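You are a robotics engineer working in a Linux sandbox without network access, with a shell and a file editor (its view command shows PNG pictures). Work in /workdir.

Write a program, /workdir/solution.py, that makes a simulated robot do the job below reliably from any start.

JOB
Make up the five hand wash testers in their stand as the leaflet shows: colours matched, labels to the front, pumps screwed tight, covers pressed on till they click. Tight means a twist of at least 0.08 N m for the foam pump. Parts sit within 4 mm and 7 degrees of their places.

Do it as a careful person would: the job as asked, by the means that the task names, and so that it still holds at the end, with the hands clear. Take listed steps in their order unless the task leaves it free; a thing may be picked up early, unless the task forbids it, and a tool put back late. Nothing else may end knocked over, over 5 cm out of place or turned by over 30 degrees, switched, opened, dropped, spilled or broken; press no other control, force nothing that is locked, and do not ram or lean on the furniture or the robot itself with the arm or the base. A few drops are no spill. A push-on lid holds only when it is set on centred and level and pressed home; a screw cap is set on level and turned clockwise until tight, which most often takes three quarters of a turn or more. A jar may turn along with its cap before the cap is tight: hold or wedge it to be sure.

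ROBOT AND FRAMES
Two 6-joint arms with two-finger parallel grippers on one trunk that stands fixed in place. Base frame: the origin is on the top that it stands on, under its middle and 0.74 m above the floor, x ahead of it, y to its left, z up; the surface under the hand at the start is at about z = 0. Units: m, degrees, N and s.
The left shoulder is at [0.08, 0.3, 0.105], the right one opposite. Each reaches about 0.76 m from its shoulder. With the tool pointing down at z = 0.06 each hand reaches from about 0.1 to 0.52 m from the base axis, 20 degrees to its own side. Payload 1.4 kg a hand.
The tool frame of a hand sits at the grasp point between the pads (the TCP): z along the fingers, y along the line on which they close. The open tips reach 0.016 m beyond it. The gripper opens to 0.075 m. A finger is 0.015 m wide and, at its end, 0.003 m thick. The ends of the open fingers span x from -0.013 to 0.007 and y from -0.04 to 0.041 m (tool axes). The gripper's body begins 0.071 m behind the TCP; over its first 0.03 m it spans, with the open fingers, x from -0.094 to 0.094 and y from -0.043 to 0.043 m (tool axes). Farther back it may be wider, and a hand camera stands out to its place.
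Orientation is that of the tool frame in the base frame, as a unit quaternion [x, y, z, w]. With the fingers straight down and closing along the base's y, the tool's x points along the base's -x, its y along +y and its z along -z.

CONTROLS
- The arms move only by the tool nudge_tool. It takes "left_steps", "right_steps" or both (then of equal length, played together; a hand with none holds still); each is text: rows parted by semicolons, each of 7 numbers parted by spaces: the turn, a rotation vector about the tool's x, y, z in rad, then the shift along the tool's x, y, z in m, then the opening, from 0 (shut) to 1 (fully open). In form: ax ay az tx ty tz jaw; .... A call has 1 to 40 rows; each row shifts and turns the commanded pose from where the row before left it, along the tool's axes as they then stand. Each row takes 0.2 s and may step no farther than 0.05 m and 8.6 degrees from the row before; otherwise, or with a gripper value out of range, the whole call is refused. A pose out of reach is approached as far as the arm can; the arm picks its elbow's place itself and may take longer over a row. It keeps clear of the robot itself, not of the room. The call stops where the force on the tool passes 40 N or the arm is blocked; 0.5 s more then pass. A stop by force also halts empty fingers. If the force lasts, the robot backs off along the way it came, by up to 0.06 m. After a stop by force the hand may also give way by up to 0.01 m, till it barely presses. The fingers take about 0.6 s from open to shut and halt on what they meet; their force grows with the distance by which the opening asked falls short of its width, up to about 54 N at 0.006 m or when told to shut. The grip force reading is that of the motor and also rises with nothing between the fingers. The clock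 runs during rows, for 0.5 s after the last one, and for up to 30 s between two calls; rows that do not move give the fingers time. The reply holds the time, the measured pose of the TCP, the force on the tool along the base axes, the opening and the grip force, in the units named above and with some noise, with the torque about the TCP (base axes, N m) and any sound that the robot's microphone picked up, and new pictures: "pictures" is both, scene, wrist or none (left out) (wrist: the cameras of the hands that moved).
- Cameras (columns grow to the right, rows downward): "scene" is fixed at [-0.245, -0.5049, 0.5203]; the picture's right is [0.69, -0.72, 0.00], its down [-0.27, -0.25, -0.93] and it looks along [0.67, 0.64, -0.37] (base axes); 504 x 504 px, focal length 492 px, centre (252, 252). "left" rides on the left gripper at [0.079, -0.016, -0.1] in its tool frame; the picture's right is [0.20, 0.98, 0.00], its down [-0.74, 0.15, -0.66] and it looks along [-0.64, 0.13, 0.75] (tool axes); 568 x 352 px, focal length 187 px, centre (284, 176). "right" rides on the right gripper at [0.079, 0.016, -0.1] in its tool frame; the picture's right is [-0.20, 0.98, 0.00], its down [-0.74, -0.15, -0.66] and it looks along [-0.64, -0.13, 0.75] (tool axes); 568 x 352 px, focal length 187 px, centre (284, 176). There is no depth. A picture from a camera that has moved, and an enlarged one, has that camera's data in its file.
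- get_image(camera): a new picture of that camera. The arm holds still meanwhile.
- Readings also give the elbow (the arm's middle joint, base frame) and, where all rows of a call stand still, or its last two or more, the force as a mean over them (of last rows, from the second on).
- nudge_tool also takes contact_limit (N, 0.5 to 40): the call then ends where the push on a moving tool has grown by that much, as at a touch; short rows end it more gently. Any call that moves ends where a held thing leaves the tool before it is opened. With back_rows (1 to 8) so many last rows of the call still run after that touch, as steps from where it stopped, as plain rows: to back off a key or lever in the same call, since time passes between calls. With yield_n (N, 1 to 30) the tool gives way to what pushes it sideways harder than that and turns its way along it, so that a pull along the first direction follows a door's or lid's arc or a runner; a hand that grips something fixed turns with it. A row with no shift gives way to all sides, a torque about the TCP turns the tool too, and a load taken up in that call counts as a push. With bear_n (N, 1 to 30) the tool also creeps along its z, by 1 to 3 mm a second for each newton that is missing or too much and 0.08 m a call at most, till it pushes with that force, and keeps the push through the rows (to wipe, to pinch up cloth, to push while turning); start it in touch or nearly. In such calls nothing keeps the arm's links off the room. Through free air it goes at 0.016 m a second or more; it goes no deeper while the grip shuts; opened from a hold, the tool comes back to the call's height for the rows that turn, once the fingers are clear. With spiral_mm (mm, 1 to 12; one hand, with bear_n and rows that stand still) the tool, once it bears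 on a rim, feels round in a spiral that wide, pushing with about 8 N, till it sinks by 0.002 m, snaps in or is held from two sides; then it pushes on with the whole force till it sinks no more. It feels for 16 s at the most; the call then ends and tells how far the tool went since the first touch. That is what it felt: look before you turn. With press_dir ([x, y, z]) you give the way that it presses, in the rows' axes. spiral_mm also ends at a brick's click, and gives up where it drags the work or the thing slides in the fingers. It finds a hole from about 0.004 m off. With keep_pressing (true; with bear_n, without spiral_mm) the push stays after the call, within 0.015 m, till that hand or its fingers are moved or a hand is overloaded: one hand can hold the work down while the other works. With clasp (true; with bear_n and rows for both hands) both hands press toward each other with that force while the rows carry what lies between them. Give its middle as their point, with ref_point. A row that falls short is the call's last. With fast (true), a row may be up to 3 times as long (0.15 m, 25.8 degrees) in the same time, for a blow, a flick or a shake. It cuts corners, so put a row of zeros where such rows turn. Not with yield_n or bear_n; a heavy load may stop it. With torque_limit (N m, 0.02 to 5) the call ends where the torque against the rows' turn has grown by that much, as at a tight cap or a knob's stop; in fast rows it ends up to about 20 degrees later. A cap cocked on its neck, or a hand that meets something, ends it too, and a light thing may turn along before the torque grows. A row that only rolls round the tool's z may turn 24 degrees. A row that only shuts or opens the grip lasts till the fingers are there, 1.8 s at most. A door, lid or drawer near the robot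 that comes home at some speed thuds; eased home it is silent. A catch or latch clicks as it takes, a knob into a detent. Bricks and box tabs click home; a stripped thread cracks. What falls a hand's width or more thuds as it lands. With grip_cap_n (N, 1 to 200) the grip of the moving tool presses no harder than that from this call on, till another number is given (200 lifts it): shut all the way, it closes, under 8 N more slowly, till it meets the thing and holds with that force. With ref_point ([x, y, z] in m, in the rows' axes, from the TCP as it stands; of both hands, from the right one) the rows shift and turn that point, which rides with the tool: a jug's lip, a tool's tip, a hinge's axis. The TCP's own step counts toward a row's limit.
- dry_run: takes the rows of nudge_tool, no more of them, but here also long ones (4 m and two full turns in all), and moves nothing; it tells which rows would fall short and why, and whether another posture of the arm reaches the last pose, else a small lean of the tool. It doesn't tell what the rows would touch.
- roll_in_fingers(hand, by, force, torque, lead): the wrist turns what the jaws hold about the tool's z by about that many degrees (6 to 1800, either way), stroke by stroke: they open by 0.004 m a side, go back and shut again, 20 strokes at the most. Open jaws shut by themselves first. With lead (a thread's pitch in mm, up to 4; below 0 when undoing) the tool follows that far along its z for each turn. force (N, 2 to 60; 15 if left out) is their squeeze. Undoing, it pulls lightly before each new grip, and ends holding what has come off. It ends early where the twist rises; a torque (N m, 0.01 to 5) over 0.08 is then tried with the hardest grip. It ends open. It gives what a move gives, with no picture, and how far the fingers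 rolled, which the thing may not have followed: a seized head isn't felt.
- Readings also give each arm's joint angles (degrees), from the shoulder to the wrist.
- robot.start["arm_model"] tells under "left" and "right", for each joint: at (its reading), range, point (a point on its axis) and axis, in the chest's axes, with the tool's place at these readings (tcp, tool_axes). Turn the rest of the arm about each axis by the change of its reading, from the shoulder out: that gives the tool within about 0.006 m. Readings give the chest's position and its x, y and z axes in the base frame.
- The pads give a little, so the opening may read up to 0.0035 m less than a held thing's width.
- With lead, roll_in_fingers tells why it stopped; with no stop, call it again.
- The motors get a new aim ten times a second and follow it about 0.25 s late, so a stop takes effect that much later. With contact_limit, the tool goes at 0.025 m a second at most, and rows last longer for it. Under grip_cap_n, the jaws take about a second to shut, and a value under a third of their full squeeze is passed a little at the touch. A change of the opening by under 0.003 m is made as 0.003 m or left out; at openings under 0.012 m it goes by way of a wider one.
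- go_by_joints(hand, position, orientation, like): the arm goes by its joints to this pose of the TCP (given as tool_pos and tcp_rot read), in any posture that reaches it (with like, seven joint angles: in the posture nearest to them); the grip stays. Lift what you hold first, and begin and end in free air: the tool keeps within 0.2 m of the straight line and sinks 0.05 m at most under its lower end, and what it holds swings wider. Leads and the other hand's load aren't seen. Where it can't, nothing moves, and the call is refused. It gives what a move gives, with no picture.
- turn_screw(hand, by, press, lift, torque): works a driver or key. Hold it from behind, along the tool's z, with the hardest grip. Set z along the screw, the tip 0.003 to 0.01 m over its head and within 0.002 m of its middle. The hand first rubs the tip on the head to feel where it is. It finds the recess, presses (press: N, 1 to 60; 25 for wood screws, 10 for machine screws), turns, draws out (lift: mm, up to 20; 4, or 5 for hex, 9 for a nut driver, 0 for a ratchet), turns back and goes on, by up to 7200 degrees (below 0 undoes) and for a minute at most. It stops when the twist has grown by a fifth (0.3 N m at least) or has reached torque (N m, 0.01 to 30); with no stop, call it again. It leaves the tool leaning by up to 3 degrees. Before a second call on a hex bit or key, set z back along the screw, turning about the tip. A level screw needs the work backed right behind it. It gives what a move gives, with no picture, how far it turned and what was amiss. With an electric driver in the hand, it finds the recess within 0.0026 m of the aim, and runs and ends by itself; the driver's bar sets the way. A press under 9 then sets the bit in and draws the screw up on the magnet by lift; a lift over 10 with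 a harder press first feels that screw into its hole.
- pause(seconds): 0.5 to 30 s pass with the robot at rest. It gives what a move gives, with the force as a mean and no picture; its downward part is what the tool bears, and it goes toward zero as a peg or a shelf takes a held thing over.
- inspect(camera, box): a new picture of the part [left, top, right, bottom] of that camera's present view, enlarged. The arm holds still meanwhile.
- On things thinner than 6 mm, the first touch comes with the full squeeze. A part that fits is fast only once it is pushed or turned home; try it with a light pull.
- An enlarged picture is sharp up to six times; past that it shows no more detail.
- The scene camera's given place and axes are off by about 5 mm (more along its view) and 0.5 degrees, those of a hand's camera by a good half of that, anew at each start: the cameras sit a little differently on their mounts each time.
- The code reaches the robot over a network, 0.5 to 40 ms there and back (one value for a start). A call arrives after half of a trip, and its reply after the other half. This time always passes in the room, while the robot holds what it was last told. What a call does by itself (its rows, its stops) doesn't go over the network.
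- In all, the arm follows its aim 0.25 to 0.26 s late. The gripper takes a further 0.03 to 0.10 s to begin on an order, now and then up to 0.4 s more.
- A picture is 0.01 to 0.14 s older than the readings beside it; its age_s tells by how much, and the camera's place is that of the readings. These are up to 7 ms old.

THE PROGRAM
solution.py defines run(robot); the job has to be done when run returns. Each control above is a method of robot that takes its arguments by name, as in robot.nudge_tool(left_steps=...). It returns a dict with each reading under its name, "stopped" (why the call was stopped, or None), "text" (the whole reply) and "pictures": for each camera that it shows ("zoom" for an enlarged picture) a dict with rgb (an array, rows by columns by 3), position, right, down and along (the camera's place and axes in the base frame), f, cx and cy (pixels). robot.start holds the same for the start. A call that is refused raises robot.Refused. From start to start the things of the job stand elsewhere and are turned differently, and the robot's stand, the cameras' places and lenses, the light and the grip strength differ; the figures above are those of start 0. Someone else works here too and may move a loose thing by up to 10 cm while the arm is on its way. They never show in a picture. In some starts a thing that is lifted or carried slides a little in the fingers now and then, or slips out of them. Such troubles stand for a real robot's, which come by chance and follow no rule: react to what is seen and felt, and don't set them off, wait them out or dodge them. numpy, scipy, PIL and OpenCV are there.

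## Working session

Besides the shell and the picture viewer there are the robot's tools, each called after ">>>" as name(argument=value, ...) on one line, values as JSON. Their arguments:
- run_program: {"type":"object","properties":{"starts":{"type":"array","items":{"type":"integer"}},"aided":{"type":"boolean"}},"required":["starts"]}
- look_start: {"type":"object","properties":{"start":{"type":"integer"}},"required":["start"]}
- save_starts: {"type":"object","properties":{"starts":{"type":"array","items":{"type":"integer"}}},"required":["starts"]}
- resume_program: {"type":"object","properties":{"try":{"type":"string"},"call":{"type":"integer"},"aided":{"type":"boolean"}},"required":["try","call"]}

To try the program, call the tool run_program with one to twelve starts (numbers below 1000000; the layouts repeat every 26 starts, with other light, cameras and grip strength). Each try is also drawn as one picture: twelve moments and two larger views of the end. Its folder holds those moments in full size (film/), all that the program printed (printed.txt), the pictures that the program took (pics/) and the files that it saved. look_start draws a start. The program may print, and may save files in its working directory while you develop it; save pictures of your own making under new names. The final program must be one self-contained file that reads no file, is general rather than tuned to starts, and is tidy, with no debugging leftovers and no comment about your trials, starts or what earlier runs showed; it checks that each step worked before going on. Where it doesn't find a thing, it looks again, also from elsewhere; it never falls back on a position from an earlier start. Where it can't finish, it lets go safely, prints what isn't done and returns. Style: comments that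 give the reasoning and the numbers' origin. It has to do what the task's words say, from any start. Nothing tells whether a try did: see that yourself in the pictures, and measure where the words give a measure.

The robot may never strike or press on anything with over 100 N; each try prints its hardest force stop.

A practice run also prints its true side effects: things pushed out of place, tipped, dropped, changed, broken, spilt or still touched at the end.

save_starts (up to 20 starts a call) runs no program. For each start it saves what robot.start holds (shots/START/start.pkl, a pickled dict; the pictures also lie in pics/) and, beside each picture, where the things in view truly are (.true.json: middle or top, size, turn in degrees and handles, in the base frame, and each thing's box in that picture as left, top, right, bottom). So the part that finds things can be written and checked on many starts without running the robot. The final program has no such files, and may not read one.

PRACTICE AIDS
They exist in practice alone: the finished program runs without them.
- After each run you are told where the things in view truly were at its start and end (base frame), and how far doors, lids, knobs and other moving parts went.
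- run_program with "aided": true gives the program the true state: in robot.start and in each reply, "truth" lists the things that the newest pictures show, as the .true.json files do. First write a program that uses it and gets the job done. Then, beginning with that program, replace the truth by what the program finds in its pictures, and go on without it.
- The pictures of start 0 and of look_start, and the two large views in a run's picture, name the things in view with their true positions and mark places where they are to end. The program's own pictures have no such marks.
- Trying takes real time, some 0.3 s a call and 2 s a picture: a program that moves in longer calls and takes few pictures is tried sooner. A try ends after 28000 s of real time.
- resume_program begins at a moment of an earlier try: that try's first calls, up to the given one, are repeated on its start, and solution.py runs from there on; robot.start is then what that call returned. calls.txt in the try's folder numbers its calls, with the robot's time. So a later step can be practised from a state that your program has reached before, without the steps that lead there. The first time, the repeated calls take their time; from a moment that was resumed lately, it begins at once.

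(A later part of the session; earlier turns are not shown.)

```bash
cd /workdir && wc -l src/*.py && cat src/10_geom.py src/20_shapes.py src/30_picture.py
```

```text
  125 src/10_geom.py
  181 src/20_shapes.py
  189 src/30_picture.py
   81 src/40_chain.py
  180 src/50_belief.py
  219 src/60_arm.py
  134 src/70_search.py
  255 src/75_world.py
  227 src/80_plan.py
  144 src/85_survey.py
   91 src/90_handle.py
  163 src/95_job.py
 1989 total
import copy
import itertools
import math
from collections import namedtuple
from operator import itemgetter

import cv2
import numpy as np
from scipy.linalg import block_diag
from scipy.spatial import ConvexHull

MM = 0.001
DEG = math.pi / 180
UP = np.array([0.0, 0.0, 1.0])
FIRST = itemgetter(0)


class Trouble(Exception):
    """A step did not work out; the text says what was seen or felt."""


# ---------------------------------------------------------------- poses

def rot(vector):
    return cv2.Rodrigues(np.asarray(vector, float))[0]


def rotvec(R):
    """The rotation vector of R; the sine form keeps very small turns exact."""
    v = np.array([R[2, 1] - R[1, 2], R[0, 2] - R[2, 0], R[1, 0] - R[0, 1]]) / 2
    s, c = np.linalg.norm(v), (np.trace(R) - 1) / 2
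    if c < -0.9:
        return cv2.Rodrigues(np.ascontiguousarray(R))[0].ravel()
    return v * (math.atan2(s, c) / s) if s > 1e-9 else v


def from_quaternion(xyzw):
    sine = size(xyzw[:3])
    return rot(np.multiply(xyzw[:3], 2 * math.atan2(sine, xyzw[3]) / max(sine, 1e-9)))


def to_quaternion(R):
    vector = rotvec(R)
    return np.r_[vector * np.sinc(size(vector) / (2 * math.pi)) / 2, math.cos(size(vector) / 2)]


def pose(p=(0, 0, 0), R=None):
    T = np.eye(4)
    T[:3, 3] = p
    if R is not None:
        T[:3, :3] = R
    return T


def standing(x, y, z=0.0, yaw=0.0):
    return pose((x, y, z), rot(UP * yaw))


def inverse(T):
    return pose(-T[:3, :3].T @ T[:3, 3], T[:3, :3].T)


def place(T, points):
    return np.asarray(points) @ T[:3, :3].T + T[:3, 3]


def carried(frames, balls):
    """Balls (x, y, z, radius) given in each of an array of frames, in the base frame."""
    centres = balls[..., :3] @ frames[:, :3, :3].transpose(0, 2, 1) + frames[:, None, :3, 3]
    return np.concatenate([centres, np.broadcast_to(balls[..., 3:], centres.shape[:2] + (1,))], 2)


def shifted(T, by):
    """A pose, or an array of poses, moved along the base axes."""
    result = np.array(T)
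    result[..., :3, 3] += by
    return result


def backed(T, by):
    """A tool pose, or an array of them, drawn back along its fingers."""
    return T @ pose((0, 0, -by))


def twisted(T, twist):
    """T after a shift (first three) and a turn (last three) along its own axes."""
    return T @ pose(twist[:3], rot(twist[3:]))


def gap(A, B):
    """Shift and turn, along the base axes, that lead from A to B."""
    return np.r_[B[:3, 3] - A[:3, 3], rotvec(B[:3, :3] @ A[:3, :3].T)]


def moved(T, step):
    """T after a shift and turn along the base axes: undoes gap()."""
    return pose(T[:3, 3] + step[:3], rot(step[3:]) @ T[:3, :3])


def own_axes(T):
    """Maps a small motion along T's own axes to (shift at the base origin, turn)."""
    R, M = T[:3, :3], np.zeros((6, 6))
    M[:3, :3] = M[3:, 3:] = R
    M[:3, 3:] = np.cross(T[:3, 3], R.T).T
    return M


def yaw_of(T):
    return math.atan2(T[1, 0], T[0, 0])


def lean_of(T):
    return math.acos(np.clip(T[2, 2], -1, 1))


def wrap(angle):
    return (angle + math.pi) % (2 * math.pi) - math.pi


def unit(v):
    return v / np.linalg.norm(v)


def size(v):
    return float(np.linalg.norm(v))
# ---------------------------------------------------------------- shapes
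# Sizes in mm, measured in enlarged pictures. Each thing's frame is at the middle of its foot.

def ring(z, half_x, half_y=None, corner=None, n=8):
    """Points round a rounded rectangle, or a circle if only a radius is given."""
    half_y = half_x if half_y is None else half_y
    corner = half_x if corner is None else corner
    a = (np.arange(4 * n) + 0.5) * math.pi / (2 * n)
    c, s = np.cos(a), np.sin(a)
    x = np.sign(c) * (half_x - corner) + corner * c
    y = np.sign(s) * (half_y - corner) + corner * s
    return np.c_[x, y, np.full(4 * n, z)] * MM


class Solid:
    """A convex piece. Its corners give its outline, its faces tell what it hides.

    `look` names what its edge is told by: "own" paint, "wood", "white", "dark", or None for no edge.
    """

    def __init__(self, look, corners, coarse=None, rounding=0.0):
        self.look, self.corners, self.rounding = look, corners, rounding
        self.coarse = corners if coarse is None else coarse
        faces = ConvexHull(self.coarse).equations
        self.faces = faces[np.unique(np.round(faces, 4), axis=0, return_index=True)[1]]
        self.centre, self.half = (corners.max(0) + corners.min(0)) / 2, np.ptp(corners, axis=0) / 2

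    def hides(self, eye, points, margin):
        """Which lines of sight meet the piece, grown by margin: before their points, and at all."""
        normals = self.faces[:, :3]
        at_eye = normals @ eye + self.faces[:, 3] - margin
        rate = (points - eye) @ normals.T
        cross = -at_eye / np.where(np.abs(rate) < 1e-12, 1e-12, rate)
        enter = np.where(rate < 0, cross, 0).max(1)
        leave = np.where(rate >= 0, cross, np.inf).min(1)
        return (enter < leave) & (enter < 1), enter < leave

    def distance(self, points):
        """Signed distance from the upright, round-cornered box that encloses the piece."""
        x, y, z = (np.abs(points - self.centre) - self.half).T
        x, y = x + self.rounding, y + self.rounding
        side = np.hypot(np.maximum(x, 0), np.maximum(y, 0)) + np.minimum(np.maximum(x, y), 0) - self.rounding
        return np.hypot(np.maximum(side, 0), np.maximum(z, 0)) + np.minimum(np.maximum(side, z), 0)


def turned(look, *rings, at=(0, 0, 0)):
    fine, coarse = (np.vstack([ring(*r, n=n) for r in rings]) + np.multiply(at, MM) for n in (8, 3))
    return Solid(look, fine, coarse, max(r[-1] for r in rings if r[1] == max(w[1] for w in rings)) * MM)


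def block(look, x, y, z):
    return Solid(look, np.array([(a, b, c) for a in x for b in y for c in z]) * MM)


class Shape:
    """Convex pieces, and the rims of holes, which look darker inside."""

    def __init__(self, solids, rims=()):
        self.solids, self.rims = solids, rims
        self.corners = np.vstack([s.coarse for s in solids])
        self.low, self.high = self.corners.min(0), self.corners.max(0)
        self.outposts = np.pad(self.corners, ((0, 0), (0, 1)))    # the corners as balls without size
        self.middle = (self.low + self.high) / 2
        self.radius = np.linalg.norm(self.corners - self.middle, axis=1).max()

    def distance(self, points):
        return np.min([solid.distance(points) for solid in self.solids], 0)


# The leaflet's order of the pockets, from the left for someone who faces the tags. The tags are on
# the stand's -y face, and a bottle's label is on its own -y face.
COLOURS = ("pink", "yellow", "green", "blue", "orange")
POCKET_PITCH, STAND_TOP = 76 * MM, 34 * MM
POCKET_X = dict(zip(COLOURS, np.arange(-2, 3) * POCKET_PITCH))
STAND = Shape([block("wood", (-195, 195), (-34.8, 34.8), (0, 34))],
              [np.array([(x + a * 23.8 * MM, b * 16.8 * MM, STAND_TOP) for a, b in ((1, 1), (-1, 1), (-1, -1), (1, -1))])
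               for x in POCKET_X.values()])
RACK = Shape([block("wood", (-125, 125), (-40, 40), (0, 6)), block("wood", (-125, 125), (-22, 22), (6, 72))])
RACK_PITCH = 50 * MM
BOTTLE = Shape([turned("own", (0, 20.7, 13.6, 2.6), (2, 22.8, 15.7, 3.6), (70.5, 22.8, 15.7, 3.6),
                       (72.7, 20.8, 13.7, 2.6), (74, 11.5)),
                turned("own", (72, 11.5), (85.5, 11.5), (86.5, 10.8))], [ring(86.5, 8.4)])
# From the tip up: tube, chamber, collar, the tier that takes the cover, stem and head.
PUMP = Shape([turned("white", (0, 2), (42, 2)), turned("white", (40, 2), (46, 6), (57.5, 6)),
              turned("own", (57.5, 16.2), (58.5, 16.7), (72.3, 16.7), (73.3, 16)),
              turned("own", (72.3, 13.3), (80.6, 13.3), (82.1, 12.1)),
              turned(None, (82.1, 5), (90.6, 5)), turned("white", (90.6, 9), (100.6, 9), (101.6, 8))])
COVER = Shape([turned("own", (0, 15.5), (33.5, 15.5), (34.2, 14.8))])
COVER_TOP = UP * COVER.high[2]

# The hand, in the tool frame. A finger's pad lies in y = 0: rows of z, its back edge's x, its thickness.
FINGER = np.array([(14.5, -6.1, 1.75), (-14, -27.5, 7.1), (-37, -43.3, 16.9), (-57, -90, 23), (-74, -90, 25)])
FINGER_FRONT = 7.0
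HAND = Shape([block(None, (-95, 7), (-48, 48), (-110, -70)), turned(None, (-175, 30), (-94, 30), at=(-44, 0, 0))])
LENS = Shape([block(None, (-16, 16), (-16, 16), (-30, 2))])
FULL_OPENING = 0.075


def finger_shape(side):
    cuts = [[(x, side * y, z) for x, y in ((FINGER_FRONT, 0), (FINGER_FRONT, thick), (back, 0), (back, 1.75))]
            for z, back, thick in FINGER]
    return Shape([Solid(look, np.array(a + b) * MM) for look, a, b in zip(("dark", "dark", None, None), cuts, cuts[1:])])


def shut_hand():
    """Balls that fill the shut hand: x, y, z, radius, and the side to which each goes as the hand opens.

    The last one is the camera's, counted from its lens.
    """
    balls = []
    for z, count in ((13.5, 2), (7, 3), (0, 3), (-8, 3), (-17, 4), (-28, 4), (-42, 4), (-60, 5)):
        back, thick = (np.interp(-z, -FINGER[:, 0], column) for column in FINGER[:, 1:].T)
        radius = max(thick / 2, 2.0)
        balls += [(x, side * thick / 2, z, radius, side) for side in (1, -1)
                  for x in np.linspace(back + radius, FINGER_FRONT - radius, count)]
    balls += [(x, y, -86, 17, 0) for x in (-82, -56, -30, -6) for y in (-32, 0, 32)]
    balls += [(-44, 0, -120, 34, 0), (-44, 0, -160, 38, 0), (20, 0, -120, 14, 0), (55, 0, -118, 18, 0), (9, 0, -12, 23, 0)]
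    return np.array(balls) * (MM, MM, MM, MM, 1)


def hand_balls(openings):
    """The hand's balls (x, y, z, radius) for each of the openings."""
    balls = np.tile(SHUT_HAND[:, :4], (len(openings), 1, 1))
    balls[..., 1] += np.outer(openings, SHUT_HAND[:, 4]) / 2
    return balls


SHUT_HAND = shut_hand()
DOWN = np.diag([-1.0, 1.0, -1.0])
PAD = np.array([0.0, 0.0, 8 * MM])    # the spot between the pads that goes onto a thing's axis
TIP_CORNERS = np.array([(-5.0, 0.0, 16.0), (7.0, 0.0, 16.0)]) * MM    # of the shut fingers' end


def tool_pose(p, heading, tilt):
    """A pose whose fingers point down, tilted about the closing line toward the heading."""
    return pose(p, rot(UP * heading) @ rot((0, -tilt, 0)) @ DOWN)


def yaws(frame, step_deg, span_deg=360):
    """A frame turned about the upright through the base origin, in even steps."""
    return np.array([standing(0, 0, 0, a * DEG) @ frame for a in range(0, span_deg, step_deg)])


class Kind:
    """What bottles, pumps and covers each have in common (mm, degrees, N).

    holds: where the pads may close on it, the usual place first: height, heading, width, and a cost for a
    poor hold. A round thing has one heading and may be spun to any. rests: the ways in which it stands
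    or lies, the proper one first: the usual hold's height then, and the turn. stops: those of them in which
    it may be put down. seat: its final height over its base's foot. gates: the heights over the seat at
    which it is checked on the way in, each with the sideways error allowed there, which is small just
    above a tight fit, and with the height over which it must have been caught on a rim.
    """

    def __init__(self, name, shape, holds, squeeze, rests, stops, seat, gates):
        self.name, self.shape, self.squeeze = name, shape, squeeze
        self.grip, self.seat, self.gates = UP * holds[0][0] * MM, seat * MM, np.multiply(gates, MM)
        self.rests = [pose(UP * height * MM, rot(np.multiply(turn, DEG))) @ pose(-self.grip) for height, *turn in rests]
        self.stops = [self.rests[k] for k in stops]
        self.round = not any(hold[1] for hold in holds)
        self.spins = yaws(np.eye(4), 15 if self.round else 360)
        height, heading, width, cost, tilt = np.array([(*hold, tilt) for hold in holds for tilt in range(-140, 141, 10)]).T
        grasps = backed(np.array([tool_pose(UP * z * MM, a * DEG, b * DEG) for z, a, b in zip(height, heading, tilt)]), PAD[2])
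        # On a thin place the fingers must not meet a thicker one.
        balls = carried(grasps, hand_balls((width + 4) * MM)[:, :-1])
        free = np.array([(shape.distance(each[:, :3]) > each[:, 3]).all() for each in balls])
        self.grasps, self.widths, self.costs = grasps[free], width[free] * MM, cost[free]


# The usual holds leave the fingertips clear of the stand, the rack's top and the pump's collar. A pump that
# lies too near something for a finger to pass its collar is taken by its head or its tube. It lies on
# the collar's upper edge and on its head, with the tube 16 degrees up.
BOTTLES = Kind("bottle", BOTTLE, holds=[(52, 0, 31.7, 0), (52, 90, 45.6, 0), (52, 180, 31.7, 0), (52, 270, 45.6, 0)],
               squeeze=20, rests=[(52, 0, 0, 0), (16, 90, 0, 0), (23, 0, 90, 0)], stops=[0],
               seat=8, gates=[(33, 1, 60), (14, 4, 22), (0, 4, 9)])
PUMPS = Kind("pump", PUMP, holds=[(69.5, 0, 33.4, 0), (96.5, 0, 19, 5), (15, 0, 4, 3), (28, 0, 4, 3)],
             squeeze=15, rests=[(83.5, 0, 0, 0), (16.8, 0, 106, 0)], stops=[1],
             seat=16.5, gates=[(77, 2.5, 100), (17, 1, 22), (10, 5, 15)])
COVERS = Kind("cover", COVER, holds=[(20, 0, 31, 0)],
              squeeze=8, rests=[(20, 0, 0, 0), (15.5, 0, 90, 0)], stops=[0, 1],
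              seat=74.4, gates=[(33, 1.3, 60), (13, 1, 19), (1, 4, 6)])
# ---------------------------------------------------------------- pictures

# Hue (degrees) and saturation of each paint and of the wood, with the grey top made neutral.
PAINT = {"pink": (-30, 0, 0.27, 0.85), "yellow": (41, 55, 0.62, 1.2), "green": (105, 152, 0.38, 1.2),
         "blue": (207, 234, 0.52, 1.2), "orange": (3, 23.3, 0.5, 1.2), "wood": (22, 41, 0.30, 0.86)}


def hue_and_saturation(rgb):
    hsv = cv2.cvtColor(np.ascontiguousarray(rgb, np.float32), cv2.COLOR_RGB2HSV)
    # Gloss makes orange paler and a little redder. The slant in the hue keeps it apart from the wood.
    hue = (hsv[..., 0] + 60) % 360 - 60 + 7 * (0.9 - hsv[..., 1])
    # Grain makes near-black pixels look colourful, so their saturation is faded out.
    return hue, hsv[..., 1] * np.clip((hsv[..., 2] - 6) / 10, 0, 1)


def paint_share(hue, saturation, look):
    """0 to 1: how well each pixel matches a paint."""
    low, high, pale, deep = PAINT[look]
    by_hue = np.minimum(hue - low, high - hue) / 4 + 0.5
    by_saturation = np.minimum(saturation - pale, deep - saturation) / 0.1 + 0.5
    return np.clip(by_hue, 0, 1) * np.clip(by_saturation, 0, 1)


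def grey_balance(rgb):
    """The colour cast, from the nearly grey pixels: top and walls fill most of a whole picture."""
    pixels = rgb[::3, ::3].reshape(-1, 3).astype(np.float32)
    top = pixels.max(1)
    grey = pixels[(top > 45) & (top < 245) & (top - pixels.min(1) < 0.3 * top)]
    return np.median(grey / grey.mean(1, keepdims=True), 0)


class Picture:
    """A picture with its lens. `frame` is where the camera is now believed to have been, and `screens`
    are the robot's own parts, which may be in the way."""

    def __init__(self, data, camera, balance):
        self.camera, self.f = camera, data["f"]
        self.centre = np.array([data["cx"], data["cy"]]) - 0.5
        self.rgb = cv2.GaussianBlur(data["rgb"].astype(np.float32) / balance, (0, 0), 0.7)
        self.extent = np.array(self.rgb.shape[1::-1])
        axes = rot(rotvec(np.array([data["right"], data["down"], data["along"]], float).T))
        self.frame = pose(data["position"], axes)
        self.unsure, self.shares, self.screens = 0.0, {}, []

    def follow_camera(self, n):
        """Takes the camera's newest place, unless it has moved on; tells how the filter moves the picture."""
        if self.unsure:
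            return np.zeros((6, n))
        self.frame = self.camera.frame
        return self.camera.motion(n)

    def still(self):
        """A copy that no longer follows or corrects its camera, and is trusted to a millimetre."""
        picture = copy.copy(self)
        picture.unsure = 1 * MM
        picture.screens = [Thing(screen.shape, screen.frame) for screen in self.screens]
        return picture

    def share(self, look):
        if not self.shares:
            hue, saturation = hue_and_saturation(self.rgb)
            self.shares.update({name: paint_share(hue, saturation, name) for name in PAINT})
        return self.shares[look]

    def project(self, points):
        """Pixels and depths of points given in the base frame."""
        local = (points - self.frame[:3, 3]) @ self.frame[:3, :3]
        depth = local[..., 2]
        return local[..., :2] / np.maximum(depth, 1e-3)[..., None] * self.f + self.centre, depth

    def shows(self, pixels, depth, border=0):
        return (depth > 0.015) & (pixels >= border).all(-1) & (pixels <= self.extent - 1 - border).all(-1)

    def rays(self, pixels):
        flat = (np.asarray(pixels, float) - self.centre) / self.f
        return np.concatenate([flat, np.ones_like(flat[..., :1])], -1) @ self.frame[:3, :3].T

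    def sample(self, pixels):
        pixels = pixels.astype(np.float32)
        return cv2.remap(self.rgb, pixels[..., 0], pixels[..., 1], cv2.INTER_LINEAR, borderMode=cv2.BORDER_REPLICATE)

    def find_edges(self, pixels, normals, look, reach):
        """How far along each outward normal the true edge lies (px), and how clear it is (0 to 1)."""
        band = 4
        steps = np.arange(-reach - band, reach + band + 1)
        lines = pixels[:, None] + steps[:, None] * normals[:, None]
        side = (normals[:, ::-1] * (1, -1))[:, None]
        profile = sum(self.sample(lines + k * side) for k in (-1, 0, 1)) / 3
        if look in PAINT:
            level = paint_share(*hue_and_saturation(profile), look)
        else:
            level = np.log(profile.mean(2) + 6) * (-1.6 if look == "dark" else 2.5)
        sums = np.cumsum(np.pad(level, ((0, 0), (1, 0))), 1)
        at = np.arange(band, len(steps) - band)
        contrast = ((sums[:, at] - sums[:, at - band]) - (sums[:, at + band + 1] - sums[:, at + 1])) / band
        if look == "white":
            contrast = np.abs(contrast)
        # Of several edges the nearer one is likelier.
        nearness = 1 - 0.5 * (steps[at] / (reach + 1)) ** 2
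        best = at[np.argmax(np.tanh(contrast) * nearness, 1)]
        rows = np.arange(len(pixels))
        clear = np.clip(contrast[rows, best - band], 0, 1)
        # A paint's share flips off-centre in a blurred edge; the steepest colour change does not.
        slope = np.zeros(level.shape)
        slope[:, 1:-1] = np.linalg.norm(profile[:, 2:] - profile[:, :-2], axis=2)
        near = best[:, None] + np.arange(-2, 3)
        peak = near[rows, np.argmax(slope[rows[:, None], near], 1)]
        a, b, c = (slope[rows, peak + k] for k in (-1, 0, 1))
        fraction = np.clip((a - c) / np.minimum(2 * (a - 2 * b + c), -1e-6), -0.5, 0.5)
        inside = self.shows(lines[rows, peak], np.ones(len(rows)), border=band)
        return steps[peak] + fraction, clear * inside


def along_loop(picture, loop, spacing):
    """Evenly spread points on a closed line in space, with their normals out of it in the picture."""
    eye, axis = picture.frame[:3, 3], picture.frame[:3, 2]
    # Only what lies 20 mm or more before the camera counts.
    a, b = loop, np.roll(loop, -1, 0)
    da, db = (a - eye) @ axis, (b - eye) @ axis
    front = np.maximum(da, db) > 0.02
    cut = a + (b - a) * ((0.02 - da) / np.where(da == db, 1, db - da))[:, None]
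    a, b = np.where(da[:, None] < 0.02, cut, a), np.where(db[:, None] < 0.02, cut, b)
    (pa, da), (pb, db) = picture.project(a), picture.project(b)
    length = np.linalg.norm(pb - pa, axis=1) * front
    ends = np.cumsum(length)
    marks = np.arange(spacing / 2, ends[-1], max(spacing, ends[-1] / 4000))
    k = np.searchsorted(ends, marks)
    share = 1 - (ends[k] - marks) / length[k]
    share = share * da[k] / (share * da[k] + (1 - share) * db[k])
    points = a[k] + share[:, None] * (b[k] - a[k])
    normals = ((pb - pa)[k] / length[k, None])[:, ::-1] * (1, -1)
    # Which way round the loop runs is judged in space, as part of it may lie behind the camera.
    if np.cross(loop - eye, np.roll(loop, -1, 0) - eye).sum(0) @ (loop.mean(0) - eye) < 0:
        normals = -normals
    return points, normals


def outline_loop(eye, corners):
    """The corners of a convex piece that make its outline as seen from eye, in order."""
    rays = corners - eye
    rays /= np.linalg.norm(rays, axis=1, keepdims=True)
    axis = unit(rays.mean(0))
    u = unit(np.cross(axis, (0.6, 0.64, 0.48)))
    flat = np.c_[rays @ u, rays @ np.cross(axis, u)] / np.maximum(rays @ axis, 0.02)[:, None]
    return corners[cv2.convexHull(flat.astype(np.float32) * 1000, returnPoints=False).ravel()]


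def outline(picture, thing, others, spacing=5):
    """Visible edge points of a thing: a list of (look, points, normals), one for each piece."""
    eye, T = picture.frame[:3, 3], thing.frame
    loops = [(s.look, s, outline_loop(eye, place(T, s.corners))) for s in thing.shape.solids if s.look]
    if (eye - T[:3, 3]) @ T[:3, 2] > thing.shape.high[2]:
        loops += [("dark", None, place(T, rim)) for rim in thing.shape.rims]
    found = []
    for look, solid, loop in loops:
        points, normals = along_loop(picture, loop, spacing)
        keep = picture.shows(*picture.project(points), border=3)
        points, normals = points[keep], normals[keep]
        if not len(points):
            continue
        look = thing.colour if look == "own" else look
        keep = np.ones(len(points), bool)
        if solid is not None:
            own_eye, own_points = place(inverse(T), eye), place(inverse(T), points)
            for other in thing.shape.solids:
                if other is not solid:
                    before, in_line = other.hides(own_eye, own_points, 0.3 * MM)
                    keep &= ~(in_line if other.look == solid.look else before)
        keep &= ~hidden(eye, points, [o for o in others if o is not thing], look)
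        if keep.any():
            found.append((look, points[keep], normals[keep]))
    return found


def hidden(eye, points, things, paint=None):
    """Which points lie behind one of the things, or nearly. A paint's edge is also lost before that paint."""
    result, blur = np.zeros(len(points), bool), 1.5 * MM
    rays = points - eye
    rays /= np.linalg.norm(rays, axis=1, keepdims=True)
    for thing in things:
        to_middle = place(thing.frame, thing.shape.middle) - eye
        near = to_middle @ to_middle - np.maximum(rays @ to_middle, 0) ** 2 < (thing.shape.radius + blur) ** 2
        if near.any():
            back = inverse(thing.frame)
            own_eye, own_points = place(back, eye), place(back, points[near])
            for solid in thing.shape.solids:
                before, in_line = solid.hides(own_eye, own_points, blur)
                result[near] |= in_line if solid.look == "own" and thing.colour == paint else before
    return result
```

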